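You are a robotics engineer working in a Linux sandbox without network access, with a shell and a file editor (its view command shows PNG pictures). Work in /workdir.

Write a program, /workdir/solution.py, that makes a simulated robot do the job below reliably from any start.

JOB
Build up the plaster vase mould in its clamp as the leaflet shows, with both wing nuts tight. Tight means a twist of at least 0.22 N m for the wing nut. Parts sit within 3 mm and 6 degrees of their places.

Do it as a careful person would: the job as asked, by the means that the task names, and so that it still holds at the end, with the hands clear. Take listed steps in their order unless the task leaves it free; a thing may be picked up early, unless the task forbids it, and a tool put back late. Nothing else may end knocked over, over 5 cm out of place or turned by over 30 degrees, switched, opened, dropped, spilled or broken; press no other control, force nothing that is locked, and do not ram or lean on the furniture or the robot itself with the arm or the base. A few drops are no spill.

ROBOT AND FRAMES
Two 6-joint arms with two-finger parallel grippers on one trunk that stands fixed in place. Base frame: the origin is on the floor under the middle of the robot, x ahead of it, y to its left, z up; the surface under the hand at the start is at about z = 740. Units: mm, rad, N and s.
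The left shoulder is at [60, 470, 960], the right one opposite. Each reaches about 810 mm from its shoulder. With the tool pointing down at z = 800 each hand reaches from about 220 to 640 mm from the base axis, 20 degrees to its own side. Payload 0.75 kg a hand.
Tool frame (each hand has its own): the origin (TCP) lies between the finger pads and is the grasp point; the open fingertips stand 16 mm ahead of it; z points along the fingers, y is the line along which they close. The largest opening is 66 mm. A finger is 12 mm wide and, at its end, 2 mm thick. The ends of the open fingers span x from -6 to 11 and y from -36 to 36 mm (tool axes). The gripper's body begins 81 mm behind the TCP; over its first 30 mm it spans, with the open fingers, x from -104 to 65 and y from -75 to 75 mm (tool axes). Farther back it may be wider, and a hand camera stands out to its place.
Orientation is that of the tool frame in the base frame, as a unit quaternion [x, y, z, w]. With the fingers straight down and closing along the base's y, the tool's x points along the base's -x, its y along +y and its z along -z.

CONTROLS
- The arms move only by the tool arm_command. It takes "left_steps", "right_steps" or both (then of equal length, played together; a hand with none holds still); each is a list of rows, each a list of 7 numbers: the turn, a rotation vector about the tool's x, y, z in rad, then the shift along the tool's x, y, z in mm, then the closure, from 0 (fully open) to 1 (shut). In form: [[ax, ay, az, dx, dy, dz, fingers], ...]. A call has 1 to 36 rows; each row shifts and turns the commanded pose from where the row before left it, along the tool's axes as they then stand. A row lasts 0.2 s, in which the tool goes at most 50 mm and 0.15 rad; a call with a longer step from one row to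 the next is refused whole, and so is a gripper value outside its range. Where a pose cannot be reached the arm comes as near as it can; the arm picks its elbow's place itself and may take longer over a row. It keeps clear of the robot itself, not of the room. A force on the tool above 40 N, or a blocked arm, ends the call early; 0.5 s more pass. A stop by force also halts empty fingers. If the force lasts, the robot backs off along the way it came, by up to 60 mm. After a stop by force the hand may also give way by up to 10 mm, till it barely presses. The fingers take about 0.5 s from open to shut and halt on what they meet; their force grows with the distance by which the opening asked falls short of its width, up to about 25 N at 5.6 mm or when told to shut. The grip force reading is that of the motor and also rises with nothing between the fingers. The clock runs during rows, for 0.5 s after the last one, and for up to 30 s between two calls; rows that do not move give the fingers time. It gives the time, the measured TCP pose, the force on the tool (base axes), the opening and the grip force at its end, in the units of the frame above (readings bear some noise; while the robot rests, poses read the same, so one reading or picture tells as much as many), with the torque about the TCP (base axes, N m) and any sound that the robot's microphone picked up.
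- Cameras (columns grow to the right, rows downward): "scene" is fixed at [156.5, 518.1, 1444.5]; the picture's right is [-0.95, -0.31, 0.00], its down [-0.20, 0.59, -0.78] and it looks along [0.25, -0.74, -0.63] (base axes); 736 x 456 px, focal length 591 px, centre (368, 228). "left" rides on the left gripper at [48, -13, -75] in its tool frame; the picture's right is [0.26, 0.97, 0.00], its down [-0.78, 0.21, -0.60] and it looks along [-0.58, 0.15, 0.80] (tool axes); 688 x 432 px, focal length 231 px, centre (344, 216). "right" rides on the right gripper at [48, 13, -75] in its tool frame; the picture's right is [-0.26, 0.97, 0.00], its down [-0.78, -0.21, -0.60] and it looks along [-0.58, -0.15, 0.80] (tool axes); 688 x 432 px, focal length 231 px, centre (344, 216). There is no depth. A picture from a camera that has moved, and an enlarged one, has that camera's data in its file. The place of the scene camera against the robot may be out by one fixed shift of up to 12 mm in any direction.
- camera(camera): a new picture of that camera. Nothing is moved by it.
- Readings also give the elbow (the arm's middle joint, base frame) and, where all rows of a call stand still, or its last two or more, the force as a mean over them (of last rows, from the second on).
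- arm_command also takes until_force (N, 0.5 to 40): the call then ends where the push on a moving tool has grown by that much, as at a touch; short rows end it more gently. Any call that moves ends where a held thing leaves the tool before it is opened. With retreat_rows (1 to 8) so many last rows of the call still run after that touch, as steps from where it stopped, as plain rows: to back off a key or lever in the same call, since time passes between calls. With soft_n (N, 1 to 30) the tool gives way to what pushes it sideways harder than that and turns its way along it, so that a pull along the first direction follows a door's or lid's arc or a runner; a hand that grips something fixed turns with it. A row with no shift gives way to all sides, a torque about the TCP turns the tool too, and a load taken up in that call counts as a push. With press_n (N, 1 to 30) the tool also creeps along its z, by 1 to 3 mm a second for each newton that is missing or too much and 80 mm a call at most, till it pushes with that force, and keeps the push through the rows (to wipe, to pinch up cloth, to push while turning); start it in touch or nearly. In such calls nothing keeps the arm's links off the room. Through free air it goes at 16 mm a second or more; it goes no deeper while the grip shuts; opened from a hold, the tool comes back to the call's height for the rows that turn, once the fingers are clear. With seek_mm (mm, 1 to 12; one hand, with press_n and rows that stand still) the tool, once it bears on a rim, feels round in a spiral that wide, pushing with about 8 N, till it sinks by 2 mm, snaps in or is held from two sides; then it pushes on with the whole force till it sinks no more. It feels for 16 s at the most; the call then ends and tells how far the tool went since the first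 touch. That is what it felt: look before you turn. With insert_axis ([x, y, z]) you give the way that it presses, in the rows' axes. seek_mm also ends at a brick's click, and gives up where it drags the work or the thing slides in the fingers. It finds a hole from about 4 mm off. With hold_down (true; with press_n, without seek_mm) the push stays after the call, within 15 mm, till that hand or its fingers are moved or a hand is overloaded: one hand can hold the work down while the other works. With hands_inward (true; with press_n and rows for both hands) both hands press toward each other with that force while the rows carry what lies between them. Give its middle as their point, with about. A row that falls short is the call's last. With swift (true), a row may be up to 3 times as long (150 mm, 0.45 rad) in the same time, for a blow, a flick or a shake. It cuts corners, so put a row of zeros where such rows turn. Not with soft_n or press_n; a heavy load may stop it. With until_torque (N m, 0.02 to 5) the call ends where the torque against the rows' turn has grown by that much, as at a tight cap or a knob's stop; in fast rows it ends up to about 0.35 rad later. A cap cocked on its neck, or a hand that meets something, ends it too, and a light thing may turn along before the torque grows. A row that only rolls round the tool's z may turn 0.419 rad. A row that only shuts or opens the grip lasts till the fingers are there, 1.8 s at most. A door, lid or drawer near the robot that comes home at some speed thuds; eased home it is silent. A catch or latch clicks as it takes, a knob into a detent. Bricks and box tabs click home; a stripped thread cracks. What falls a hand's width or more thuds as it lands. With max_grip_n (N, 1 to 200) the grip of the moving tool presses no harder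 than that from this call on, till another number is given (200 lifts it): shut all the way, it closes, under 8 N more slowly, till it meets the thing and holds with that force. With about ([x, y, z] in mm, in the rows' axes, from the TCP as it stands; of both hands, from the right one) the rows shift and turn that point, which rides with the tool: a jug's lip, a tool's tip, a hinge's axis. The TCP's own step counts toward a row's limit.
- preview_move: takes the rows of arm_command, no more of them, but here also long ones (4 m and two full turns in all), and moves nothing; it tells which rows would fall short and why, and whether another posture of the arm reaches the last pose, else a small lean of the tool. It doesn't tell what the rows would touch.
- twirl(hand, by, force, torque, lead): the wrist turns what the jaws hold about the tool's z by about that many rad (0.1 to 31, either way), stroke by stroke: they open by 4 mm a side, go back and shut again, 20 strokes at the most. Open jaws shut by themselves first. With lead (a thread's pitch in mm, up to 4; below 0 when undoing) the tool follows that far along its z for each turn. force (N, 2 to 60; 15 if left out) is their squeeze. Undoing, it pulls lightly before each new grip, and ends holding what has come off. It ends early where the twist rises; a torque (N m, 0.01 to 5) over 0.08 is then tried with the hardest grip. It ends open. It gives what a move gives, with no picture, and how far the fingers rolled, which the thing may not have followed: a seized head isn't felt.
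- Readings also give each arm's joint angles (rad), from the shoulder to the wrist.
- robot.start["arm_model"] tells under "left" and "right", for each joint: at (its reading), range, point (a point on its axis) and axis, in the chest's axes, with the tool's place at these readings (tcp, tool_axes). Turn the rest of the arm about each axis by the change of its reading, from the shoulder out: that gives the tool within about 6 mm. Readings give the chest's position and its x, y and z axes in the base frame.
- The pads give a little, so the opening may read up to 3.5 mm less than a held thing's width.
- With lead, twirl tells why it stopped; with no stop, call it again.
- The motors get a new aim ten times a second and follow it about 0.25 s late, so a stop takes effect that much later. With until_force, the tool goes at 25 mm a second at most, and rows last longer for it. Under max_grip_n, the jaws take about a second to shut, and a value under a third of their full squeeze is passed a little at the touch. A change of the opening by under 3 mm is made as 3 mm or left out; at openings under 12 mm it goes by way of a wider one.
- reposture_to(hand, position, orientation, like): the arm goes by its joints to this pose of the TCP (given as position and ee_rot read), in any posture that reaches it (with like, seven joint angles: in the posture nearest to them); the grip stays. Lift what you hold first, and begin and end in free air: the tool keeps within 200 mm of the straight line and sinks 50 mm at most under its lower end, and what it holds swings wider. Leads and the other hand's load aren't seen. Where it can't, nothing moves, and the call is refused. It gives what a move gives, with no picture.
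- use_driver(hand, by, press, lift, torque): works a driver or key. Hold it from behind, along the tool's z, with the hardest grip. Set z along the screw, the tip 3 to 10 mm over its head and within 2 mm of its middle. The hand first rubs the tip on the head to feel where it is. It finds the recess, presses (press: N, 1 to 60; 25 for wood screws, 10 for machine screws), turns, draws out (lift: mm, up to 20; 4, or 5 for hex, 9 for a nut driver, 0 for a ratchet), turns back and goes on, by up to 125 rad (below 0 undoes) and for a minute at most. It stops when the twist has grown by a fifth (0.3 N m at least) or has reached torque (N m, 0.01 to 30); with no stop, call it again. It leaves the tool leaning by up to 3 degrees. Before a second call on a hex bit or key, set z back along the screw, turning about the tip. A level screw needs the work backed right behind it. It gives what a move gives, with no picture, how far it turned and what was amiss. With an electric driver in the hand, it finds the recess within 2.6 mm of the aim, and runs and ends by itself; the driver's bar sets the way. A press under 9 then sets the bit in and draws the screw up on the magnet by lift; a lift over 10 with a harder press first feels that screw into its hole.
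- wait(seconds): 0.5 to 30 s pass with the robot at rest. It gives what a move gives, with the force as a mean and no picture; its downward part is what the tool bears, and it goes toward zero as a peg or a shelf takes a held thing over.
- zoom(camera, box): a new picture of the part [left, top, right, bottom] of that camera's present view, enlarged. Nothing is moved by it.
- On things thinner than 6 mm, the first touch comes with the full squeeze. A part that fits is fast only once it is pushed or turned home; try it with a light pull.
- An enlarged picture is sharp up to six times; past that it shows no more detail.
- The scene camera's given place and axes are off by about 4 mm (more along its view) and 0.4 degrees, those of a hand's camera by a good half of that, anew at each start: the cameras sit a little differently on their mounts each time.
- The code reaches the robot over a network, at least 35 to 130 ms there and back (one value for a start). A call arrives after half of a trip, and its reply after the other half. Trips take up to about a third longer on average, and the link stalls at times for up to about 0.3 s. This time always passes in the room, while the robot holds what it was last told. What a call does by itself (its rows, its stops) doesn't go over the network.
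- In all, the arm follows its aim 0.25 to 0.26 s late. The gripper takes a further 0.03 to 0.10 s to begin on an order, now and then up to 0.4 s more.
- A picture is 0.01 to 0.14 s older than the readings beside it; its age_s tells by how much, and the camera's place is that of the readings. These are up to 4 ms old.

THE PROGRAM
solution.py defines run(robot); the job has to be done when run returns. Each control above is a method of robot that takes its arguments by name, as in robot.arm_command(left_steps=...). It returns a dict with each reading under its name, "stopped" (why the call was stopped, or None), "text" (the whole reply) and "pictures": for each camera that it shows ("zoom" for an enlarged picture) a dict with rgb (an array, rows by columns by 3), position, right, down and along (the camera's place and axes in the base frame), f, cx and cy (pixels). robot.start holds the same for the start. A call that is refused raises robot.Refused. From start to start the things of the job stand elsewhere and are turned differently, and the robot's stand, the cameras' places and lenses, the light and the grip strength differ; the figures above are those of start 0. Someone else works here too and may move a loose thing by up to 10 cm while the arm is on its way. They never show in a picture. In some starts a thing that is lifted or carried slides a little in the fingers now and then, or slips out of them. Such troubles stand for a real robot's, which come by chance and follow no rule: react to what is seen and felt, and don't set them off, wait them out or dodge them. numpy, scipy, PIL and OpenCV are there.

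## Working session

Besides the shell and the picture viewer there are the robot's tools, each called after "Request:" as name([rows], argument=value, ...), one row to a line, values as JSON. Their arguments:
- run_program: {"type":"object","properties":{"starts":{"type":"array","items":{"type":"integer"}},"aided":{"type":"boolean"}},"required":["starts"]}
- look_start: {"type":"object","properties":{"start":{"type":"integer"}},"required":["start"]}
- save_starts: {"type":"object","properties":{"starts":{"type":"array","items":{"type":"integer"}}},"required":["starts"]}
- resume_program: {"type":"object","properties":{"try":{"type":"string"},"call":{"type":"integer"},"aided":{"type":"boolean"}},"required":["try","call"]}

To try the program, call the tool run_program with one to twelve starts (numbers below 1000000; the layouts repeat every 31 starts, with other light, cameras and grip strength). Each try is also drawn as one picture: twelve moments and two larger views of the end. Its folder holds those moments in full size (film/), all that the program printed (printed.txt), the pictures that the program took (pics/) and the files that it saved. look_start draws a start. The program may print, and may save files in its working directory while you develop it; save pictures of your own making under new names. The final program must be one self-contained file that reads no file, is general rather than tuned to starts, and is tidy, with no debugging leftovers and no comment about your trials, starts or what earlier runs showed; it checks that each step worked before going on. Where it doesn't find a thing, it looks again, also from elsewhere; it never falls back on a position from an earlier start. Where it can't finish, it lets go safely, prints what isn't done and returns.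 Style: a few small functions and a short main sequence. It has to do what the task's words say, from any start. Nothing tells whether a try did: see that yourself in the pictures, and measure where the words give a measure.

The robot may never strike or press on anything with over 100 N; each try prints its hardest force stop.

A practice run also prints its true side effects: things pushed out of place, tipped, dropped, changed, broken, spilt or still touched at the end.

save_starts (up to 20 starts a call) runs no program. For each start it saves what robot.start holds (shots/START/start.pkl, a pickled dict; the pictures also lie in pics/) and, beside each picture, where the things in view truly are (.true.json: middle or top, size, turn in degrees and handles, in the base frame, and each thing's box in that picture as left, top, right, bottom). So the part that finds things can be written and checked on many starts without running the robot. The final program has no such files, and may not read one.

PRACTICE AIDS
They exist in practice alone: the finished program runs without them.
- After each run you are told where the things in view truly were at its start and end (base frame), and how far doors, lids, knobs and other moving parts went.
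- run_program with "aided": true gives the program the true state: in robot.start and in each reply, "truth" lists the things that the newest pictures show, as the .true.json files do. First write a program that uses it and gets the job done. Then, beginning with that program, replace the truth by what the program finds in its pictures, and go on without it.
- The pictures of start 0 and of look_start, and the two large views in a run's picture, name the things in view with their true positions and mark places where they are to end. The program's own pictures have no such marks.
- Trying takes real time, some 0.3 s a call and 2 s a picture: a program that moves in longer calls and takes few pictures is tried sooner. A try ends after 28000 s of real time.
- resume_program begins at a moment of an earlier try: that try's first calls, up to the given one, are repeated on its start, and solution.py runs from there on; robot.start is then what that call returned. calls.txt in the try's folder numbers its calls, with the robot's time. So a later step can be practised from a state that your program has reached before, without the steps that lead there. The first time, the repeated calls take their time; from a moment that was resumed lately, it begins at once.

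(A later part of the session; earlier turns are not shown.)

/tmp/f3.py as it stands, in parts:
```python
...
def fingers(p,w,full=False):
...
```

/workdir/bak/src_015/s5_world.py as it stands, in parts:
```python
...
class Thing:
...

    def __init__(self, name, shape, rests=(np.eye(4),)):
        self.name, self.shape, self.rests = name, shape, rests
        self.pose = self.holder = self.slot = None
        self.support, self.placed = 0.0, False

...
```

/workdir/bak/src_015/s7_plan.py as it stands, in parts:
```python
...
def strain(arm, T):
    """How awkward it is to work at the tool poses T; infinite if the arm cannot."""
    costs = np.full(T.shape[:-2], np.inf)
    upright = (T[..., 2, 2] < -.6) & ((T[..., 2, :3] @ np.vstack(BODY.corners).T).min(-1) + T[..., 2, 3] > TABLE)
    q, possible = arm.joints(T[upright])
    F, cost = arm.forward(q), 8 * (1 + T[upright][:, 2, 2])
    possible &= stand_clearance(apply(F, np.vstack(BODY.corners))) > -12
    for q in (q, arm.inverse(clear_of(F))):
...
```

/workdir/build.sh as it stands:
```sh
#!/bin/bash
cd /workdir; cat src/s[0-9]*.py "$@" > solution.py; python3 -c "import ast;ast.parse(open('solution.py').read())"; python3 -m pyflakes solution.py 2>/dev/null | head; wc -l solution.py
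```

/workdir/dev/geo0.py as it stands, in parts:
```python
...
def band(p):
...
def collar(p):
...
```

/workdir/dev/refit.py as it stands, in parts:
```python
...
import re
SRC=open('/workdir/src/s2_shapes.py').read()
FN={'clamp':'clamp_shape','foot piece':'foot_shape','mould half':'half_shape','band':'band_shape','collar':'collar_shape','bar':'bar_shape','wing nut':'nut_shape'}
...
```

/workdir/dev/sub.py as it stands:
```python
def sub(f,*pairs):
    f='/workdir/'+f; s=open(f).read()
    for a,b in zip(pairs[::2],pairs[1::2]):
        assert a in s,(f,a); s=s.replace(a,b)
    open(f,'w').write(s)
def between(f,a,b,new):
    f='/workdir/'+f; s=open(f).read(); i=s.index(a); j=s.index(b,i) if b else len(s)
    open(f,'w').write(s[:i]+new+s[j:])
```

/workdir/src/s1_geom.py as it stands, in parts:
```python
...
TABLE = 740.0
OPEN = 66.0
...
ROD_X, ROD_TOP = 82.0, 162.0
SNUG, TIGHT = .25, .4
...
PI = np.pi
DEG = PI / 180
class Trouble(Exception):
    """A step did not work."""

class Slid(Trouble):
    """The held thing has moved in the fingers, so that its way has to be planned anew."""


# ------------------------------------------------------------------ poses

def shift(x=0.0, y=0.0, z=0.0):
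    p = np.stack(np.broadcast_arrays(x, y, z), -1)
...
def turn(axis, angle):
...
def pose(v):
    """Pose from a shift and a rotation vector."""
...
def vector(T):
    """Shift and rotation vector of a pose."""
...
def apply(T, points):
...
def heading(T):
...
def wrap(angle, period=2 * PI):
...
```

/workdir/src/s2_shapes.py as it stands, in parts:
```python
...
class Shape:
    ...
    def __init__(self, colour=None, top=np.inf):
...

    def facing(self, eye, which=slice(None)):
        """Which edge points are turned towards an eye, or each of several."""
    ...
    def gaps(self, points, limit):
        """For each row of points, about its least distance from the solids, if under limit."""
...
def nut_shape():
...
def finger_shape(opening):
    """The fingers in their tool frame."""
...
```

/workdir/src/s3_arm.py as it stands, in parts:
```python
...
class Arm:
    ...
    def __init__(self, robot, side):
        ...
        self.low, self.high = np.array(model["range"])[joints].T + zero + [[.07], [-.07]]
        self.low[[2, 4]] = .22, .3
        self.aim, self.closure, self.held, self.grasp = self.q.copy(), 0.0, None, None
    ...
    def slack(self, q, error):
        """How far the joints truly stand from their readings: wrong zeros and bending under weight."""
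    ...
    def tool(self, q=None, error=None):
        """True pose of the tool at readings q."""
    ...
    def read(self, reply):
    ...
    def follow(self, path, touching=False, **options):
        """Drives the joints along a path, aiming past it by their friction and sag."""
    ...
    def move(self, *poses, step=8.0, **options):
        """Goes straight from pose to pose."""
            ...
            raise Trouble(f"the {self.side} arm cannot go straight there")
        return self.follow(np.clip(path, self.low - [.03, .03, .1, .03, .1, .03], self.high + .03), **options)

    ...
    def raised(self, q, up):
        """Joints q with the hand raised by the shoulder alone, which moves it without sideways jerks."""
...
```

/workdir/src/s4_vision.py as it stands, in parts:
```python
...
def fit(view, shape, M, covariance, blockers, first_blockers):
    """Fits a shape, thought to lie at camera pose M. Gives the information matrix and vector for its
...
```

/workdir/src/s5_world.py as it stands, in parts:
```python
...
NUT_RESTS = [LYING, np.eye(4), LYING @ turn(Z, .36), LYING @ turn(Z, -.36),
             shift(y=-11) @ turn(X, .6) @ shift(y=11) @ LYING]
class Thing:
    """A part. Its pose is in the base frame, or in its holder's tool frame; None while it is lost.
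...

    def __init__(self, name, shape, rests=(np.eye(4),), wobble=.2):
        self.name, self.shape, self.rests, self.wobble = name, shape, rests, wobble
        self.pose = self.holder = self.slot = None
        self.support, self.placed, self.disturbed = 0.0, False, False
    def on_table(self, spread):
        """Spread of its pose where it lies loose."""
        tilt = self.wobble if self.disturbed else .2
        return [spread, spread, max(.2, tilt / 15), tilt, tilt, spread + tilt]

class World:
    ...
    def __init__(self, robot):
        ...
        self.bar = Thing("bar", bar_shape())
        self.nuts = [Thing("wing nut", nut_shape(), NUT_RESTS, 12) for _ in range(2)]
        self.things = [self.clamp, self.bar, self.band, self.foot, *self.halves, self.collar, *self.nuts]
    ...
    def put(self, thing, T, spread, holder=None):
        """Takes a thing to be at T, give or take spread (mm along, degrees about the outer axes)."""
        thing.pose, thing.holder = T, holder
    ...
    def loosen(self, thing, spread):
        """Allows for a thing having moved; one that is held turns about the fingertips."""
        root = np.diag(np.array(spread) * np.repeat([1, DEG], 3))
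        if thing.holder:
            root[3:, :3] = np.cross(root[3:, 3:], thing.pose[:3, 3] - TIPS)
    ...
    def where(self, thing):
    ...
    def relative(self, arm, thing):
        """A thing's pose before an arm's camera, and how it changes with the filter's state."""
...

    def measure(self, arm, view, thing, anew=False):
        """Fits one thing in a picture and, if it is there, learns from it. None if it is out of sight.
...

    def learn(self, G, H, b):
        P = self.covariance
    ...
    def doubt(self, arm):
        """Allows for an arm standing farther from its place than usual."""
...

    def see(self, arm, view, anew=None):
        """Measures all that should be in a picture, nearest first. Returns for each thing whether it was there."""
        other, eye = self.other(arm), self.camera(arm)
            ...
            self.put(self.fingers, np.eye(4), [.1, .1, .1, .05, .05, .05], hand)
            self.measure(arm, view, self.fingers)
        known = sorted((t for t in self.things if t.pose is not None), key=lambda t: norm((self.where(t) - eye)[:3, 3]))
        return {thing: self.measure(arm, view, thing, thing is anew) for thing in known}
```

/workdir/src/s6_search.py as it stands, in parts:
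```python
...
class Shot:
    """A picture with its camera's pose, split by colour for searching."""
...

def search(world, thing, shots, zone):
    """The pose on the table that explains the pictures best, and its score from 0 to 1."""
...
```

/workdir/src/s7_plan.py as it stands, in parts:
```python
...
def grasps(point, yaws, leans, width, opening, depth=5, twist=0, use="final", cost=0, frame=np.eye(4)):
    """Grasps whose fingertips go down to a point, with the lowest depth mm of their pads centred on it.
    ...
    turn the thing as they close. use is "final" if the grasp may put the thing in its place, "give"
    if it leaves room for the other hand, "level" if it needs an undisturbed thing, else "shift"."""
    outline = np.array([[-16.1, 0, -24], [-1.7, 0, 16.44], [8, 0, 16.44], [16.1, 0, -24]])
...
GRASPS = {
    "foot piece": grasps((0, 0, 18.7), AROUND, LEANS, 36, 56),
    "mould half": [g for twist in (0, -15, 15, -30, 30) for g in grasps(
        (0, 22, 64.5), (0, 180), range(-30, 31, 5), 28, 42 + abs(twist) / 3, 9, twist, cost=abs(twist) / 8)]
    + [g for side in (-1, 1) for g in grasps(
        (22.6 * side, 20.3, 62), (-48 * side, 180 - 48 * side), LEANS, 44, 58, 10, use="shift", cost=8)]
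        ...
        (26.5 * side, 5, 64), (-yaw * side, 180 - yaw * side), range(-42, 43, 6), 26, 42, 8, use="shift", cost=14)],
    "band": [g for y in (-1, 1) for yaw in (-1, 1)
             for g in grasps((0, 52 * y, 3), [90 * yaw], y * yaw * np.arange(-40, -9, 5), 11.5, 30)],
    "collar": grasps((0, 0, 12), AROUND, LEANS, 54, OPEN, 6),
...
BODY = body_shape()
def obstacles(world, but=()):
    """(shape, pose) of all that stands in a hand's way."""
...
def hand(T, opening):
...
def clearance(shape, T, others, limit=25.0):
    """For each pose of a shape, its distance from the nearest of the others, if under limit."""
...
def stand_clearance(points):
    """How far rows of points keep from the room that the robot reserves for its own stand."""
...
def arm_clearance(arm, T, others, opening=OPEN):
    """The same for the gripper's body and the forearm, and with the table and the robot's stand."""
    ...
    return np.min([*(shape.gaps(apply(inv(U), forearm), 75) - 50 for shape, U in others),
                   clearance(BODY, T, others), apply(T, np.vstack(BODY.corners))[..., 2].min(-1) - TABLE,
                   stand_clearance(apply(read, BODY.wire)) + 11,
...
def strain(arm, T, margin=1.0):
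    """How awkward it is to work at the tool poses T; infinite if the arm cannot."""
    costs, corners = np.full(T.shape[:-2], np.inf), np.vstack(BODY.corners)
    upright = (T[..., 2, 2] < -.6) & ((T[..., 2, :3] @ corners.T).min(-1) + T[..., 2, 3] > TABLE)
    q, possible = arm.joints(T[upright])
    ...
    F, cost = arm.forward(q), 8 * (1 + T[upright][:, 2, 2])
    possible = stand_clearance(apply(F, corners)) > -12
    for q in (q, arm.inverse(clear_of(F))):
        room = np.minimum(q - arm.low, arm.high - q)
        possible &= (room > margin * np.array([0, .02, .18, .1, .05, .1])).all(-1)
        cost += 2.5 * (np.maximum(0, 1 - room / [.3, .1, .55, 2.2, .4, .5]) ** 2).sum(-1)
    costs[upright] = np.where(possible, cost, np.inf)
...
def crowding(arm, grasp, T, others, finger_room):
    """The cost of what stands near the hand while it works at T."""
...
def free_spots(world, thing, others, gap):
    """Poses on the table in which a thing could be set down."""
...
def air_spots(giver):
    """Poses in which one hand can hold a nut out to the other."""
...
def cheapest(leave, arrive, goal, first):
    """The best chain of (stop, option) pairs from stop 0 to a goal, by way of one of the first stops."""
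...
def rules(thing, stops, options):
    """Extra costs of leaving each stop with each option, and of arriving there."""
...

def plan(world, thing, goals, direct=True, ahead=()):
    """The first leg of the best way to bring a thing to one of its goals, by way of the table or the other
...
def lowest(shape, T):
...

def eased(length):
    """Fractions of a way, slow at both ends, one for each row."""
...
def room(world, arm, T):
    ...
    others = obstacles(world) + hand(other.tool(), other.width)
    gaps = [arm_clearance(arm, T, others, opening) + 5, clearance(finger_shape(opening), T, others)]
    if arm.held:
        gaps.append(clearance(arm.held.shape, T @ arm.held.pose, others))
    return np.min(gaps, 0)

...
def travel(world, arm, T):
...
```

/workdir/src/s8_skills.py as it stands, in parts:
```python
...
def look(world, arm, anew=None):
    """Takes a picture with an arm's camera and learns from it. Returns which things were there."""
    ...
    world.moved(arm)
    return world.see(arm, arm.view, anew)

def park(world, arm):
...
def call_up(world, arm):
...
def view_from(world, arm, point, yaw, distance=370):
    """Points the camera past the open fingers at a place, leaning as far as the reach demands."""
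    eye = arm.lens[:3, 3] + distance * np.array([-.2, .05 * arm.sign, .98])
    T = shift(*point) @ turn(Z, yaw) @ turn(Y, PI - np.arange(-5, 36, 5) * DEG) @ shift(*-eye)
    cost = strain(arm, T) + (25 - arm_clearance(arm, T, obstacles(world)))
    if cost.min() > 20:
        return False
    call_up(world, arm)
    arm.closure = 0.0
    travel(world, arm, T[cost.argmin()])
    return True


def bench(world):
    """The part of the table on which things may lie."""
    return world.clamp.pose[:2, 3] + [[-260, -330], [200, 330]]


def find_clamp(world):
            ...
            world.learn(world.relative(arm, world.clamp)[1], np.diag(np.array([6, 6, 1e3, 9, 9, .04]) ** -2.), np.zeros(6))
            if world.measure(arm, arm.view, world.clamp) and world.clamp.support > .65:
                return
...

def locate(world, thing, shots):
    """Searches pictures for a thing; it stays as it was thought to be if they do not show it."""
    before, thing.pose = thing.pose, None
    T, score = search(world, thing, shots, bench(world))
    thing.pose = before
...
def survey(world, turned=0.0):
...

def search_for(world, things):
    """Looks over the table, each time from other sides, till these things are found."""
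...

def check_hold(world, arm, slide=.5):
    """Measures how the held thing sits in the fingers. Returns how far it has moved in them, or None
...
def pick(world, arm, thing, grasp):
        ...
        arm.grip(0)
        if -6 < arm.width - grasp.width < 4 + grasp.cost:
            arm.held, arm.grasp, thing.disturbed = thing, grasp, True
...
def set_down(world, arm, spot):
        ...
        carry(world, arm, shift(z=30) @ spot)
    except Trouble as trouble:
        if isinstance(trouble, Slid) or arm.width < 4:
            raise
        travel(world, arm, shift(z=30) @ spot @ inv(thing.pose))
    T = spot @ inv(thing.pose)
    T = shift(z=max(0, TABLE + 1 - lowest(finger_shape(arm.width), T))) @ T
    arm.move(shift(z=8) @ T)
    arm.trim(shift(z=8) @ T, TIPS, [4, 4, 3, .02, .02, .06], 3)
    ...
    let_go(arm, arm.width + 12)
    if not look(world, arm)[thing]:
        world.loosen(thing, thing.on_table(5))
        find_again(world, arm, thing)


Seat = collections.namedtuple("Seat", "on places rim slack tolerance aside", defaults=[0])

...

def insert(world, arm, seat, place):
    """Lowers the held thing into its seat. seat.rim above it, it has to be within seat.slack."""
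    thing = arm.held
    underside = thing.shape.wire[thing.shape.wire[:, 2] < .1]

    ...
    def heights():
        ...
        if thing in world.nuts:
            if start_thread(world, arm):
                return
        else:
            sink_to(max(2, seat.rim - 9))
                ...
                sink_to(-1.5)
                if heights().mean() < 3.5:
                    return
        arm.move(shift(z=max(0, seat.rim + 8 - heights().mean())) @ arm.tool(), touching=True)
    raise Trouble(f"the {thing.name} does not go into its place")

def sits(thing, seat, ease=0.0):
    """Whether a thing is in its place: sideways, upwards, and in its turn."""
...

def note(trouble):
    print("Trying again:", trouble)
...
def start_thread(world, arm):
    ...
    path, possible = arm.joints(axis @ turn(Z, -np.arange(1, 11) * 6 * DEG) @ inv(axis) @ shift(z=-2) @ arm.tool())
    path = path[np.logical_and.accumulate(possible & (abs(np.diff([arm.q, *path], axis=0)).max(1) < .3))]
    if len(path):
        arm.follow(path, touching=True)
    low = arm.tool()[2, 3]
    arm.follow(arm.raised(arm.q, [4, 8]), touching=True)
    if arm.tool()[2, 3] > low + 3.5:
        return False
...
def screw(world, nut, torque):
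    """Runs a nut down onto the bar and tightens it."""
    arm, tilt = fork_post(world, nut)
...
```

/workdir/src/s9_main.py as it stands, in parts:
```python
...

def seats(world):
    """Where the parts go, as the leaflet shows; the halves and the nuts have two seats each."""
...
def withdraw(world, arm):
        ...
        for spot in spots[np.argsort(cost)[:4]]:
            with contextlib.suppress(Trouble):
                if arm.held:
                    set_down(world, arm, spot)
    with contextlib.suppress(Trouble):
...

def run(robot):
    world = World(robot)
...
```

```bash
cd /workdir && python3 dev/picks.py half '02[2-4]_*' | cut -c1-150; grep -n "" runs/024_start17/log.txt | awk -F: '$2+0>=222 && $2+0<=250' | cut -d: -f2- | grep -v look | cut -c1-150
```

```text
26.0 42 0 024_17 73 l 28.6 32.7N  [-1.9  5.  -6.5 -2.9  0.2 -3.7] []
28.0 0 0 022_9 88 l 25.9 26.3N  [-0.3 -1.8  0.7 -0.   0.1 -0.8] []
28.0 0 0 024_1 227 l 26.1 33.5N  [ 0.4 -2.7  2.  -0.9 -0.6 -0.5] []
28.0 0 0 024_16 157 l 26.2 22.6N  [-0.3 -1.7  0.6  0.1  0.   0.5] []
28.0 0 0 024_3 152 l 25.5 33.1N  [ 0.7 -1.6  0.2  0.1 -0.5 -0.4] []
28.0 0 0 024_9 209 l 25.4 26.2N  [-0.3 -2.  -0.2 -0.1  0.1  0.1] []
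28.0 4 0 024_16 125 l 25.5 22.6N  [ 0.6 -1.9 -0.4 -0.1 -0.2  0.4] []
28.0 4 0 024_3 233 r 26.1 32.5N  [ 2.1 -2.5 -1.7 -0.7 -1.1  2.6] []
28.0 4 29 024_9 194 l 33.8 25.4N None [' missed the mould half']
28.0 5 0 024_1 304 r 26.3 33.1N  [ 4.2 -3.4  1.3 -1.6 -3.1  1.9] []
28.0 9 0 024_0 164 r 25.9 24.7N  [-1.  -1.8  0.4 -0.1  0.2 -1.4] []
28.0 9 0 024_17 177 l 26.6 32.3N  [ 9.2 -2.6  1.  -0.9 -6.6  3.8] []
28.0 10 0 024_0 108 r 26.2 24.7N  [-0.9 -1.3  1.3  0.3  0.2 -0.3] [6.1]
28.0 10 0 024_1 138 r 27.4 33.2N  [ 0.2 -2.1  1.6 -0.8 -0.5 -2.5] [4.7]
28.0 14 0 022_13 115 r 26.8 28.2N  [-14.4  -3.1   0.6  -2.2  10.3  -3.6] []
28.0 14 0 022_9 47 l 27.6 26.3N  [ 1.2 -1.6  2.2 -0.5 -0.8  0.8] []
28.0 14 0 024_0 85 l 27.3 24.9N  [ 1.7 -2.1  3.6 -0.7 -0.9 -1.7] [5.6, 5.1]
28.0 14 0 024_3 272 r 27.3 32.5N  [-4.7 -2.  -0.6 -0.6  2.8 -5. ] [4.5]
28.0 14 0 024_3 88 l 27.8 32.9N  [ 0.5 -0.2  2.1  0.7 -0.3  2.4] []
28.0 14 0 024_8 134 r 26.6 32.6N  [ 8.5 -1.  -0.4  0.3 -5.6  2.8] []
28.0 14 14 024_5 177 l 30.0 33.1N  [ -7.2  -1.    0.8   0.5   3.6 -14.3] [14.1, 'as slid in the fingers']
28.0 15 0 022_13 139 l 27.2 27.5N  [-10.2  -1.4   0.2   0.1   7.   -3.2] []
28.0 15 0 024_2 208 l 25.8 33.3N  [-3.7 -1.7 -1.1 -0.2  1.5 -0.8] [3.2]
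28.0 19 -29 024_2 124 l 32.0 32.9N  [11.9 -5.4  0.5 -3.4 -7.4 11.8] []
28.0 19 0 024_1 117 l 29.5 33.1N  [-6.7 -2.1  1.8 -1.1  5.1 -1.3] []
28.0 19 0 024_17 123 r 28.3 32.7N  [-13.7  -1.6  -0.4  -0.3   9.3  -5.4] []
28.0 19 0 024_9 151 l 27.6 26.1N  [12.  -2.5 -0.5 -1.  -7.2  3.8] []
28.0 20 0 022_13 158 l 28.4 28.2N  [-12.2  -1.5   0.2  -0.2   8.3  -4.6] []
28.0 20 0 022_4 158 l 28.6 33.3N  [-9.7  2.  -0.4  2.6  6.3 -5.9] []
28.0 20 0 024_1 96 l 27.5 32.8N  [12.3 -3.5 -0.9 -1.7 -7.9  3.9] []
28.0 20 0 024_17 142 r 29.4 33.1N  [-5.3 -0.2  0.8  0.6  4.  -2.9] []
28.0 20 0 024_5 203 l 28.6 33.4N  [-12.8  -0.9  -0.1   0.2   8.7  -4.1] []
28.0 24 -29 024_2 110 l 37.1 32.8N None [' missed the mould half']
28.0 24 -14 022_4 48 l 30.1 33.1N  [ 16.7  -3.6  -1.9  -2.1 -10.6  10. ] []
28.0 24 0 022_4 68 l 31.6 32.9N  [-0.9 -3.   4.8 -3.4 -0.7 -5.6] []
28.0 24 0 024_2 160 l 28.9 33.5N  [15.6 -1.  -2.3  0.1 -9.9  4.8] []
28.0 24 0 024_5 147 l 31.6 32.7N  [-3.1 -4.3  2.5 -4.9  1.6 -3.5] [4.5]
28.0 24 0 024_8 99 r 30.0 32.3N  [-17.3  -2.1   0.4  -1.2  11.7  -4.9] [3.0]
28.0 25 -29 024_0 142 l 32.4 25.0N  [-8.7  1.3  1.   2.1  2.9 13.4] [2.7]
28.0 25 -14 022_15 82 l 30.4 32.8N  [-1.3 -1.7 -0.1 -1.2  0.7  7.8] ['s now the measured one', 'r way for the left arm', 'r way for the left arm', 'r 
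28.0 25 -14 024_15 94 l 30.1 33.1N  [14.1 -3.4 -2.7 -1.9 -8.1 10.3] []
28.0 25 0 024_15 175 l 29.9 32.6N  [ 17.8  -2.5   0.4  -1.2 -12.1   5.8] [10.9, 'as slid in the fingers']
28.0 25 0 024_2 144 l 29.9 32.6N  [ 17.7  -1.2  -0.1  -0.3 -12.1   5.4] []
28.0 25 0 024_2 178 l 31.3 33.0N  [-1.3 -2.5  2.6 -2.8 -0.5 -5.8] []
28.0 25 0 024_3 109 r 24.4 32.9N  [-0.4 -1.2 -5.2  0.  -0.  -1.2] [2.6]
28.0 25 0 024_3 174 r 31.9 32.4N  [-1.4 -4.3  2.7 -4.7  0.  -4.2] []
28.0 25 0 024_8 75 l 27.7 32.6N  [-2.9 -1.8  2.  -0.7  1.7 -3.1] []
28.0 29 -14 022_13 85 r 32.8 27.8N  [-3.7  0.2  1.3  0.6  3.  14.3] ['alf does not sit right']
28.0 29 0 024_15 114 l 32.4 33.4N None [' missed the mould half']
28.0 29 0 024_15 196 l 32.9 32.1N None [' missed the mould half']
28.0 29 14 024_1 249 r 32.1 32.3N  [  0.4   1.5  -1.3   1.3   0.6 -15.2] [2.9]
28.0 30 0 024_15 124 l 32.9 33.1N None [' missed the mould half']
28.0 30 0 024_15 135 l 33.1 33.0N None [' missed the mould half']
28.0 30 0 024_15 145 l 32.2 32.8N None [' missed the mould half']
28.0 30 0 024_15 155 l 32.4 33.4N None [' missed the mould half']
28.0 30 0 024_15 165 l 32.2 33.9N None [' missed the mould half']
28.0 30 0 024_15 207 l 32.9 33.2N None []
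28.0 30 0 024_17 202 r 31.9 32.5N  [-0.9 -2.9  1.1 -3.8  0.1 -3.5] ['s now the measured one', 's now the measured one', 's now the measured one', 10.0
44.0 27 0 024_1 79 l 41.6 33.0N None [' missed the mould half']
44.0 27 0 024_17 102 r 44.8 32.6N  [-3.7 -0.6  0.8 -1.3  0.5 -3.4] []
222   check_hold 10.0 [  5.9  11.1 201.6  -1.3  -7.6  -1.7]
222 TROUBLE the mould half has slid in the fingers
222   plan right goal final w28 lean 24 t1054
222 INSERT  t1054
222 CARRY  t1054
224   check_hold 2.2 [  1.2   9.8 153.4  -1.3  -1.6  -0.8]
226   check_hold 1.4 [ 6.  15.9 73.1 -0.2 -0.4 -0.3]
227   move  miss [ 1.6 -0.1  0.7  0.  -0.1  0.2] F [-10.6  -5.   -1.5]
228   check_hold 0.2 [ 1.5  4.  54.9 -0.1 -0.  -0.1]
229   move  miss [-0.1  0.1  1.3 -0.1  0.1 -0.1] F [-8.4 -4.5 -1.8]
229   trim True [-0.1  0.1  1.3 -0.1  0.1 -0.1]
230   check_hold 0.7 [ 1.6  2.1 49.  -0.9  0.1  0.3]
232   sink 10.7 [ 0.4  5.7 37.8  0.6  0.4  0.6] F [-9.4 -3.8 -0.2]
233   check_hold 0.9 [ 0.2  6.2 37.6  0.9 -0.1  0.5]
234   move touch miss [ 3.9 -0.2  0.2  0.3 -0.9  0.1] F [-17.   -7.8  -0.4]
239   trim False [ 0.3 -1.1  0.9 -0.3 -0.3 -0.2]
242   sink 3.7 [-0.8 -3.7 40.   0.3  0.1 -0.2] F [-10.3  -7.4   6.4]
244   check_hold 6.0 [ 2.3 -0.6 37.3  4.3 -1.6  1.9]
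244   insert [ 2.3 -0.6 37.3  4.3 -1.6  1.9]
244 LEAVE_IN_PLACE  t1103
245   grip 40.3 -> 40.3 0.1N
246   move  miss [-0.7  0.8 -0.9  0.3 -0.4  0.1] F [ 1.4  0.2 -4.2]
247   travel [-0.4  0.8 -3.9 -0.3  0.7 -0.1]
248   inspect mould half [ 1.1  3.7 36.6  4.2  0.   0.4]
248   sits mould half False [1.2 4.2 0.6 4.2 0.  0.4]
249   travel [ 1.5  0.3 -2.7 -0.4  0.1  0.1]
250   inspect mould half [-0.6  0.6 38.8  0.9  0.6  0.6]
250   sits mould half True [-0.5  0.9  2.8  0.9  0.6  0.6]
250   leave_in_place fo[ -0.1  -0.4  18.5   0.1   0.  179.9] mo[-0.6  0.6 38.8  0.9  0.6  0.6] mo[  0.5  -2.2  36.7   0.7   0.4 179.5]
250   sits mould half True [-0.6  1.9  0.7  0.2 -0.5 -0.5]
250   sits mould half True [-0.5  0.9  2.8  0.9  0.6  0.6]
250 SAVED 250
250 BRING band t1123
250   plan right goal final w11.5 lean 9 t1123
250 PICK right band w11.5 lean 10 tw 0 at [-169.    63.9   -0.2    0.     0.1   -6.4] t1123
```

```bash
cd /workdir && python3 - <<'E'
exec(open('dev/sub.py').read())
# ---- geometry
sub('src/s1_geom.py','''class Slid(Trouble):
    """The held thing has moved in the fingers, so that its way has to be planned anew."""
''','''class Slid(Trouble):
    """The held thing has moved in the fingers, so that its way has to be planned anew."""


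class NoWay(Trouble):
    """No chain of grasps brings a thing to its place."""
''')
sub('src/s2_shapes.py','''    def facing(self, eye''','''    def lowest(self, T):
        """How far the shape is above the table at poses T."""
        return (T[..., 2, :3] @ np.vstack(self.corners).T).min(-1) + T[..., 2, 3] - TABLE

    def facing(self, eye''')
sub('src/s3_arm.py','self.low[[2, 4]] = .22, .3','self.low[[2, 4]] = .3, .3',
'self.low - [.03, .03, .1, .03, .1, .03]','self.low - [.03, .03, .03, .03, .1, .03]')
# ---- world
sub('src/s5_world.py','''    def __init__(self, name, shape, rests=(np.eye(4),), wobble=.2):
        self.name, self.shape, self.rests, self.wobble = name, shape, rests, wobble
        self.pose = self.holder = self.slot = None''','''    def __init__(self, name, shape, rests=(np.eye(4),)):
        self.name, self.shape, self.rests = name, shape, rests
        self.pose = self.holder = self.slot = self.seat = None''',
'''        tilt = self.wobble if self.disturbed else .2
        return [spread, spread, max(.2, tilt / 15), tilt, tilt, spread + tilt]''',
'''        rolls = self.disturbed and len(self.rests) > 1
        return [spread, spread, .6, 2, 2, spread + 12, 12] if rolls else [spread, spread, .2, .2, .2, spread]''',
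'Thing("wing nut", nut_shape(), NUT_RESTS, 12)','Thing("wing nut", nut_shape(), NUT_RESTS)',
'''        """Takes a thing to be at T, give or take spread (mm along, degrees about the outer axes)."""''',
'''        """Takes a thing to be at T, give or take spread: mm along and degrees about the outer axes,
        and perhaps degrees about its own z."""''',
'''        root = np.diag(np.array(spread) * np.repeat([1, DEG], 3))
''','''        axes = np.vstack([np.diag(np.repeat([1, DEG], 3)), np.r_[0, 0, 0, DEG * thing.pose[:3, 2]]])
        root = np.array(spread)[:, None] * axes[:len(spread)]
''')
between('src/s5_world.py','    def measure(','    def learn(','''    def compare(self, arm, thing, anew=False):
        """Fits one thing in an arm's last picture; None if it is out of sight. anew also tries it
        as if nothing but the fingers hid it, for it may lie elsewhere than thought."""
        M, G = self.relative(arm, thing)
        blockers = self.blockers(arm, thing)
        fits = [fit(arm.view, thing.shape, M, G @ self.covariance @ G.T, blockers, first)
                for first in (blockers, blockers[:1])[:1 + anew]]
        return max(filter(None, fits), key=lambda found: found.evidence, default=None), G

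    def measure(self, arm, thing, anew=False):
        """Learns from a thing in an arm's last picture. Returns whether it is there; None if it is out of sight."""
        found, G = self.compare(arm, thing, anew)
        thing.support = found.support if found else 0.0
        if thing.support > .5:
            self.learn(G, found.H, found.b)
        return found and found.support > .5

    def choose(self, arm, thing, guesses):
        """Takes that one of some (pose, spread, bonus) which an arm's last picture bears out best.
        Returns whether the thing is clearly there."""
        def merit(guess):
            self.put(thing, *guess[:2])
            found = self.compare(arm, thing)[0]
            return found.evidence + guess[2] if found else -np.inf

        self.put(thing, *max(guesses, key=merit)[:2])
        self.measure(arm, thing)
        return thing.support > .6

''')
sub('src/s5_world.py','def see(self, arm, view, anew=None):','def see(self, arm, anew=None):',
'''"""Measures all that should be in a picture, nearest first. Returns for each thing whether it was there."""''',
'''"""Measures all that should be in an arm's last picture, nearest first. Returns which things were there."""''',
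'self.measure(arm, view, self.fingers)','self.measure(arm, self.fingers)','self.measure(arm, view, thing, thing is anew)','self.measure(arm, thing, thing is anew)')
# ---- planning
sub('src/s7_plan.py','''    "mould half": [g for twist in (0, -15, 15, -30, 30) for g in grasps(
        (0, 22, 64.5), (0, 180), range(-30, 31, 5), 28, 42 + abs(twist) / 3, 9, twist, cost=abs(twist) / 8)]''',
'''    "mould half": [g for twist in (0, -15, 15, -30, 30) for lean in range(-30, 31, 5) for g in grasps(
        (0, 22, 64.5), (0, 180), [lean], 29, 42 + abs(twist) / 3, 9, twist, cost=abs(twist) / 8 + (lean / 12) ** 2)]''',
'''    "band": [g for y in (-1, 1) for yaw in (-1, 1)
             for g in grasps((0, 52 * y, 3), [90 * yaw], y * yaw * np.arange(-40, -9, 5), 11.5, 30)],''',
'''    "band": [g for y in (-1, 1) for way in (-1, 1) for g in grasps(
        (0, 52 * y, 3), [90 * y * way], way * np.arange(-40, -9, 5), 13, 30, cost=5 * (way < 0))],''',
'clearance(BODY, T, others), apply(T, np.vstack(BODY.corners))[..., 2].min(-1) - TABLE,','clearance(BODY, T, others), BODY.lowest(T),',
'''    costs, corners = np.full(T.shape[:-2], np.inf), np.vstack(BODY.corners)
    upright = (T[..., 2, 2] < -.6) & ((T[..., 2, :3] @ corners.T).min(-1) + T[..., 2, 3] > TABLE)''',
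'''    costs = np.full(T.shape[:-2], np.inf)
    upright = (T[..., 2, 2] < -.6) & (BODY.lowest(T) > 0)''',
'stand_clearance(apply(F, corners))','stand_clearance(apply(F, np.vstack(BODY.corners)))',
'[0, .02, .18, .1, .05, .1]','[0, .02, .1, .1, .05, .1]','[.3, .1, .55, 2.2, .4, .5]','[.3, .1, .5, 2.2, .4, .5]',
'''    gaps = [arm_clearance(arm, T, others, opening) + 5, clearance(finger_shape(opening), T, others)]
    if arm.held:
        gaps.append(clearance(arm.held.shape, T @ arm.held.pose, others))
''','''    gaps = [arm_clearance(arm, T, others, opening) + 5]
    for shape, U in [(finger_shape(opening), T)] + ([(arm.held.shape, T @ arm.held.pose)] if arm.held else []):
        gaps += [clearance(shape, U, others), shape.lowest(U)]
''')
between('src/s7_plan.py','def plan(','def eased(','''Leg = collections.namedtuple("Leg", "arm grasp end kind room")


def plan(world, thing, direct=True, ahead=()):
    """The first leg of the best way to bring a thing to its seat, by way of the table or the other hand if
    need be; unless direct it leads to the table, clear of the (shape, pose) that will be there (ahead).
    Gives the arm, the grasp, the thing's pose at the leg's end, the kind of that stop, and the room
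    that the whole way needs."""
    holder, options = thing.holder, list(itertools.product(world.arms, GRASPS[thing.name]))
    now, loose = obstacles(world, [thing]), obstacles(world, [thing, *(t for t in world.things if t.placed)])
    stops = [(world.where(thing), "start", holder.sign if holder and holder.grasp.use == "give" else 0)]
    stops += [(T, "goal", 0) for T in thing.seat.on() @ thing.seat.places]
    if thing in world.nuts:
        stops += [(T, "air", arm.sign) for arm in world.arms for T in air_spots(arm)]
    if holder:
        options.append((holder, holder.grasp._replace(pose=inv(thing.pose), twist=0, cost=0)))

    def crowded(stop, k):
        (place, kind, giver), (arm, grasp) = stops[stop], options[k]
        others = now + [(shape, U) for shape, U in ahead if shape.colour and kind != "start"]
        if holder and giver == holder.sign != arm.sign:
            others = others + hand(place @ inv(thing.pose), holder.width)
        if kind == "start" and finger_shape(grasp.opening).lowest(T[stop, k]) < .3:
            return np.inf
        seated = kind == "goal" or kind == "start" and thing.placed
        extra = 2 * grasp.cost * (kind == "goal")
        if kind == "goal" and thing in world.nuts:
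            extra += min(strain(arm, (place @ turn(Z, -.8) @ grasp.pose)[None], .5)[0], 30)
        return extra + crowding(arm, grasp, T[stop, k], others, loose if seated else others)

    for gap in (0, 20.0, 9.0)[not direct:]:
        stops += [(T, "table", 0) for T in free_spots(world, thing, now + list(ahead), gap)] if gap else []
        kind = np.array([kind for _, kind, _ in stops])
        T = np.array([place for place, _, _ in stops])[:, None] @ np.array([g.pose for _, g in options])
        T[0] = [entry(world, thing, g) for _, g in options]
        leave, arrive = rules(thing, stops, options)
        cost, checked = np.full(leave.shape, np.inf), set()
        for arm in world.arms:
            wanted = np.isfinite(np.minimum(leave, arrive)) & [a is arm for a, _ in options]
            cost[wanted] = strain(arm, T[wanted]) + 1
        if holder:
            cost[1:, -1], cost[0, -1] = strain(holder, T[1:, -1], .2), 0
            checked.add((0, len(options) - 1))
        first = direct | (kind == "table")
        while not checked.issuperset(chain := cheapest(leave + cost, arrive + cost, kind == "goal", first)):
            for pair in set(chain) - checked:
                cost[pair] += crowded(*pair) - 1
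            checked.update(chain)
        if chain and (gap or sum(cost[pair] for pair in chain) < 9 * len(chain)):
            needed = [(thing.shape, stops[stop][0]) for stop, _ in chain[1::2]]
            needed += [part for pair in chain for part in hand(T[pair], options[pair[1]][1].opening)]
            return Leg(*options[chain[1][1]], *stops[chain[1][0]][:2], needed)
    raise NoWay(f"found no way to move the {thing.name}")


def entry(world, thing, grasp):
    """The tool pose in which the open fingers come round a thing."""
    T = world.where(thing)
    if grasp.use == "level":
        T = T @ turn(Z, -np.arctan(T[2, 0] / (T[2, 1] + 1e-9)))
    return T @ turn(Z, grasp.twist) @ grasp.pose


''')
sub('src/s7_plan.py','''"level" if it needs an undisturbed thing, else "shift"."""''','''"level" if it suits only a thing that has not rolled, else "shift"."""''')
E
grep -n "lowest\|world.measure\|world.see\|seat" src/s8_skills.py src/s9_main.py | wc -l
```

```text
50
```

```bash
cd /workdir && python3 - <<'E'
exec(open('dev/sub.py').read())
f='src/s8_skills.py'
sub(f,'world.see(arm, arm.view, anew)','world.see(arm, anew)',
'''    if cost.min() > 20:
        return False
    call_up(world, arm)
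    arm.closure = 0.0
    travel(world, arm, T[cost.argmin()])
    return True
''','''    if cost.min() < 20:
        with contextlib.suppress(Trouble):
            call_up(world, arm)
            arm.closure = 0.0
            travel(world, arm, T[cost.argmin()])
            return True
    return False
''',
'''"""Points the camera past the open fingers at a place, leaning as far as the reach demands."""''',
'''"""Points the camera past the open fingers at a place, leaning as far as the reach demands.
    Returns whether it got there."""''',
'world.measure(arm, arm.view, world.clamp)','world.measure(arm, world.clamp)',
'def locate(world, thing, shots):','def locate(world, thing, shots, zone):',
'search(world, thing, shots, bench(world))','search(world, thing, shots, zone)',
'locate(world, thing, shots):\n            x, y, z','locate(world, thing, shots, bench(world)):\n            x, y, z')
between(f,'def search_for(','def check_hold(','''def search_for_lost(world):
    """Looks over the table, each time from other sides, till all things are found."""
    for turned in (0, .4, -.4, None):
        lost = [thing for thing in world.things if thing.pose is None]
        if lost and turned is None:
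            raise Trouble(f"the {lost[0].name} was not found")
        for thing in lost:
            thing.placed = False
        if lost:
            survey(world, turned)


def locate_near(world, arm, thing, reach):
    """Searches an arm's last picture round the place where a thing lay."""
    zone = thing.pose[:2, 3] + [[-reach], [reach]]
    return (locate(world, thing, [Shot(world, arm, bench(world))], zone) and world.measure(arm, thing)
            and clearance(thing.shape, thing.pose[None], obstacles(world)[-1:])[0] > -10)


def misfit(thing):
    """The nearest place in a thing's seat, and its offset from there: sideways, upwards, tilt and turn."""
    places = thing.seat.on() @ thing.seat.places
    k = abs(wrap(heading(places) - heading(thing.pose))).argmin()
    v = vector(inv(places[k]) @ thing.pose)
    return places[k], np.array([norm(v[:2]), abs(v[2]), norm(v[3:5]) / DEG, abs(v[5]) / DEG * (len(places) < 3)])


def fit_in_seat(world, arm, thing):
    """Fits a thing in the clamp. It is taken to lie level unless the picture tells clearly otherwise."""
    place, wide = misfit(thing)[0], [3, 3, 5, 8, 8, 3]
    if thing in world.nuts:
        turned = shift(*place[:2, 3], thing.pose[2, 3]) @ turn(Z, heading(thing.pose) + np.arange(6) * PI / 6)
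        return world.choose(arm, thing, [(T, [.7, .7, 4, 1.5, 1.5, 12], 0) for T in turned])

    def level():
        return shift(*thing.pose[:2, 3], place[2, 3]) @ turn(Z, heading(thing.pose)), [4, 4, .3, .3, .3, 3], 5

    tipped = [place @ shift(z=12) @ turn(axis, angle) for axis in (X, Y) for angle in (-.35, .35)]
    there = world.choose(arm, thing, [level(), *((T, wide, 0) for T in (thing.pose, *tipped))])
    return world.choose(arm, thing, [level()]) if (misfit(thing)[1][1:3] < [2.8, 3.5]).all() else there


def inspect(world, thing, yaws=(-45, 0, -80)):
    """Looks at a thing in the clamp from above, from one of some sides."""
    thought, middle = thing.pose, apply(thing.pose, thing.shape.middle[None])[0]
    for arm, yaw in itertools.product(sorted(world.arms, key=lambda a: norm(a.tool()[:3, 3] - middle)), yaws):
        if view_from(world, arm, middle, yaw * DEG * arm.sign, 270):
            world.put(thing, thought, [3, 3, 5, 8, 8, 3])
            look(world, arm)
            thing.pose = thought
            if fit_in_seat(world, arm, thing):
                return
    thing.pose = None
    raise Trouble(f"the {thing.name} does not show in the clamp")


def find_again(world, arm, thing):
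    """Checks a thing's pose from close by; someone may have moved it."""
    world.loosen(thing, [1.5, 1.5, 0, 0, 0, 1.5])
    if look(world, arm)[thing] and thing.support > .6:
        return
    world.doubt(arm)
    thing.disturbed = True
    if thing.placed:
        inspect(world, thing)
    elif not thing.holder and not locate_near(world, arm, thing, 130):
        thing.pose = None
    raise Trouble(f"the {thing.name} is not where it was")


''')
sub(f,'if -6 < arm.width - grasp.width < 4 + grasp.cost:','if -6.5 < arm.width - grasp.width < 5 + grasp.cost:',
'T = shift(z=max(0, TABLE + 1 - lowest(finger_shape(arm.width), T))) @ T','T = shift(z=max(0, 1 - finger_shape(arm.width).lowest(T))) @ T',
'''    if not look(world, arm)[thing]:
        world.loosen(thing, thing.on_table(5))
        find_again(world, arm, thing)


Seat =''','''    if not look(world, arm)[thing] or thing in world.nuts:
        if not locate_near(world, arm, thing, 40):
            thing.pose = None


def put_aside(world, arm):
    """Sets what a hand holds down on a free spot nearby."""
    others = obstacles(world)
    spots = free_spots(world, arm.held, others, 9.0)
    T = spots @ inv(arm.held.pose)
    cost = strain(arm, T, .2) + norm((T - arm.tool())[:, :2, 3], axis=1) / 50 - clearance(arm.held.shape, spots, others)
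    tried = np.argsort(cost)[:min(60, np.isfinite(cost).sum())]
    cost = cost[tried] + [crowding(arm, arm.grasp, U, others, others) for U in T[tried]]
    if not np.isfinite(cost).any():
        raise Trouble(f"found no spot for the {arm.held.name}")
    set_down(world, arm, spots[tried[cost.argmin()]])


Seat =''',
'''def insert(world, arm, seat, place):
    """Lowers the held thing into its seat. seat.rim above it, it has to be within seat.slack."""
    thing = arm.held
''','''def insert(world, arm, goal):
    """Lowers the held thing into its seat and lets go. seat.rim above it, it has to be within seat.slack."""
    thing, seat = arm.held, arm.held.seat
    place = inv(seat.on()) @ goal
''',
'''            if start_thread(world, arm):
                return
''','''            if start_thread(world, arm):
                return leave_in_place(world, arm)
''',
'''                if heights().mean() < 3.5:
                    return
''','''                if heights().mean() < 3.5:
                    return leave_in_place(world, arm)
''')
between(f,'def sits(','def note(','''def leave_in_place(world, arm):
    world.put(arm.held, world.where(arm.held), [1.5, 1.5, 1.5, 1, 1, 2])
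    arm.held.placed = True
    let_go(arm, arm.width + 12)


def sits(world, thing, ease):
    """Whether a thing is right in its place; in doubt it is looked at from a second side."""
    for yaws in (-45, 0, -80), (-80, 0, -45):
        inspect(world, thing, yaws)
        if thing in world.nuts or (misfit(thing)[1] < [min(thing.seat.tolerance + ease, 3), 2.8, 3.5, 4]).all():
            return True
    return False


def recover(world, thing):
    """After trouble: notes whether the thing has left the fingers. It may have stayed in its seat."""
    arm = thing.holder
    if arm and arm.width < 4:
        world.put(thing, world.where(thing), [3] * 6)
        thing.placed = (misfit(thing)[1][:2] < [12, 50]).all()
        thing.pose = misfit(thing)[0] if thing.placed else None
        with contextlib.suppress(Trouble):
            let_go(arm, OPEN)


def find_plan(world, thing, ahead=()):
    with contextlib.suppress(NoWay):
        return plan(world, thing, not ahead, ahead)
    return None


def make_room(world, thing):
    """Looks afresh at a thing for which no way was found, and moves aside what blocks it."""
    if thing.holder:
        put_aside(world, thing.holder)
    elif not thing.placed:
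        thing.pose = None
    search_for_lost(world)
    if find_plan(world, thing):
        return
    for other in (t for t in world.things[1:] if t is not thing and not t.placed):
        lay, other.pose = other.pose, None
        leg, other.pose = find_plan(world, thing), lay
        if leg and find_plan(world, other, leg.room):
            return bring(world, other, leg.room)
    raise Trouble(f"found no way to move the {thing.name}")


def bring(world, thing, ahead=()):
    """Puts a thing in its seat, unless it sits there. If it is not its turn yet, only moves it
    clear of what will be there first (ahead), to where it can be had afterwards."""
    direct, troubles, seatings, blocked = not ahead, 0, 0, False
    for _ in range(40):
        search_for_lost(world)
        if blocked and not ahead:
            make_room(world, thing)
        try:
            if thing.placed and sits(world, thing, abs(seatings - 1) / 2):
                return
            leg = plan(world, thing, direct, ahead)
            if leg.arm is not thing.holder:
                pick(world, leg.arm, thing, leg.grasp)
            elif leg.kind == "air":
                carry(world, leg.arm, leg.end)
            elif leg.kind == "goal":
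                insert(world, leg.arm, leg.end)
                seatings += 1
            else:
                set_down(world, leg.arm, leg.end)
                if ahead:
                    return
            direct, blocked = direct or not (ahead or thing.holder), False
        except Slid as trouble:
            note(trouble)
        except Trouble as trouble:
            troubles, blocked = troubles + 1, isinstance(trouble, NoWay)
            recover(world, thing)
            if troubles > 7 or blocked and ahead:
                raise
            note(trouble)
            direct = not ahead and (blocked or not thing.holder or troubles % 2)
    raise Trouble(f"the {thing.name} does not get to its place")


''')
sub(f,'''    path = path[np.logical_and.accumulate(possible & (abs(np.diff([arm.q, *path], axis=0)).max(1) < .3))]
''','''    possible &= (abs(np.diff([arm.q, *path], axis=0)).max(1) < .3) & (path[:, 2] > min(.42, arm.q[2]))
    path = path[np.logical_and.accumulate(possible)]
''','''    arm.follow(arm.raised(arm.q, [4, 8]), touching=True)
''','''    with contextlib.suppress(Trouble):
        arm.follow(arm.raised(arm.q, [4, 8]), touching=True)
''',
'''    """Runs a nut down onto the bar and tightens it."""''','''    """Runs a nut down onto the bar and tightens it. Returns whether that worked."""''',
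'''                    return
        except Trouble as trouble:
            if nut.pose is None:
                raise
            note(trouble)
    raise Trouble("a wing nut does not get tight")
''','''                    return True
        except Trouble as trouble:
            note(trouble)
            if nut.pose is None:
                break
    return False
''')
f='src/s9_main.py'
between(f,'def seats(','def run(','''def assign_seats(world):
    """Where the parts go, as the leaflet shows. Each is centred on those that it stands on."""
    def on(*things):
        def base():
            middle = np.mean([(t if t.placed and t.pose is not None else world.clamp).pose[:2, 3] for t in things], 0)
            return shift(*middle - world.clamp.pose[:2, 3]) @ world.clamp.pose
        return base

    def places(z, count, x=0, first=0):
        return shift(x, 0, z) @ turn(Z, first + np.arange(count) * 2 * PI / count)

    clamp, foot, mould = on(world.clamp), on(world.foot, world.foot, world.clamp), on(*world.halves)
    world.halves.sort(key=lambda half: -half.pose[0, 3])
    world.nuts.sort(key=lambda nut: nut.pose[1, 3])
    world.foot.seat = Seat(clamp, places(18, 2), 8, .8, 1.6)
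    world.halves[0].seat = Seat(foot, places(36, 1, first=PI), 10, .8, 2, 2)
    world.halves[1].seat = Seat(foot, places(36, 1), 10, .8, 2, 4)
    world.band.seat = Seat(mould, places(80.5, 2), 36, .8, 2.5)
    world.collar.seat = Seat(mould, places(108.5, 24), 8, .7, 2)
    world.bar.seat = Seat(clamp, places(138.5, 2), 24, .5, 2.5)
    for nut, x in zip(world.nuts, (-ROD_X, ROD_X)):
        nut.seat = Seat(clamp, places(159, 24, x), 3, .5, 3)


def fetch_forward(world):
    """Moves the later parts out from behind the clamp while the hands can still get at them."""
    stack = [world.foot, *world.halves, world.band, world.collar, world.bar]
    for k, thing in enumerate([*stack[3:], *world.nuts], 3):
        search_for_lost(world)
        ahead = [(t.shape, world.clamp.pose @ t.seat.places[0]) for t in stack[:k]]
        x, y = thing.pose[:2, 3] - world.clamp.pose[:2, 3]
        if x > 50 and abs(y) < 190 and not thing.disturbed and find_plan(world, thing, ahead):
            with contextlib.suppress(Trouble):
                bring(world, thing, ahead)
            if thing.holder:
                put_aside(world, thing.holder)


def close_mould(world):
    """Sets in the far half, slides the near one against it, and sees that neither has shifted the other."""
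    search_for_lost(world)
    if not find_plan(world, world.halves[0]):
        world.halves.reverse()
        world.halves[0].seat, world.halves[1].seat = world.halves[1].seat, world.halves[0].seat
    for k, half in enumerate(world.halves * 3):
        if k > 1 and sits(world, half, .7):
            return
        bring(world, half)


def fasten(world, nut, torque):
    for _ in range(3):
        bring(world, nut)
        if screw(world, nut, torque):
            return
    raise Trouble("a wing nut does not get tight")


def build(world):
    find_clamp(world)
    search_for_lost(world)
    assign_seats(world)
    fetch_forward(world)
    bring(world, world.foot)
    fetch_forward(world)
    close_mould(world)
    for thing in world.band, world.collar, world.bar:
        bring(world, thing)
    fasten(world, world.nuts[0], SNUG)
    fasten(world, world.nuts[1], TIGHT)
    fasten(world, world.nuts[0], TIGHT)


def withdraw(world, arm):
    """Puts down what the hand still holds, and takes the hand clear of the work."""
    for _ in range(3):
        with contextlib.suppress(Trouble):
            if arm.held:
                put_aside(world, arm)
    with contextlib.suppress(Trouble):
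        if arm.held:
            arm.move(shift(z=-arm.held.shape.lowest(world.where(arm.held))) @ arm.tool(), until_force=8)
            let_go(arm, arm.width + 12)
        park(world, arm)


''')
E
./build.sh
```

```text
1751 solution.py
```

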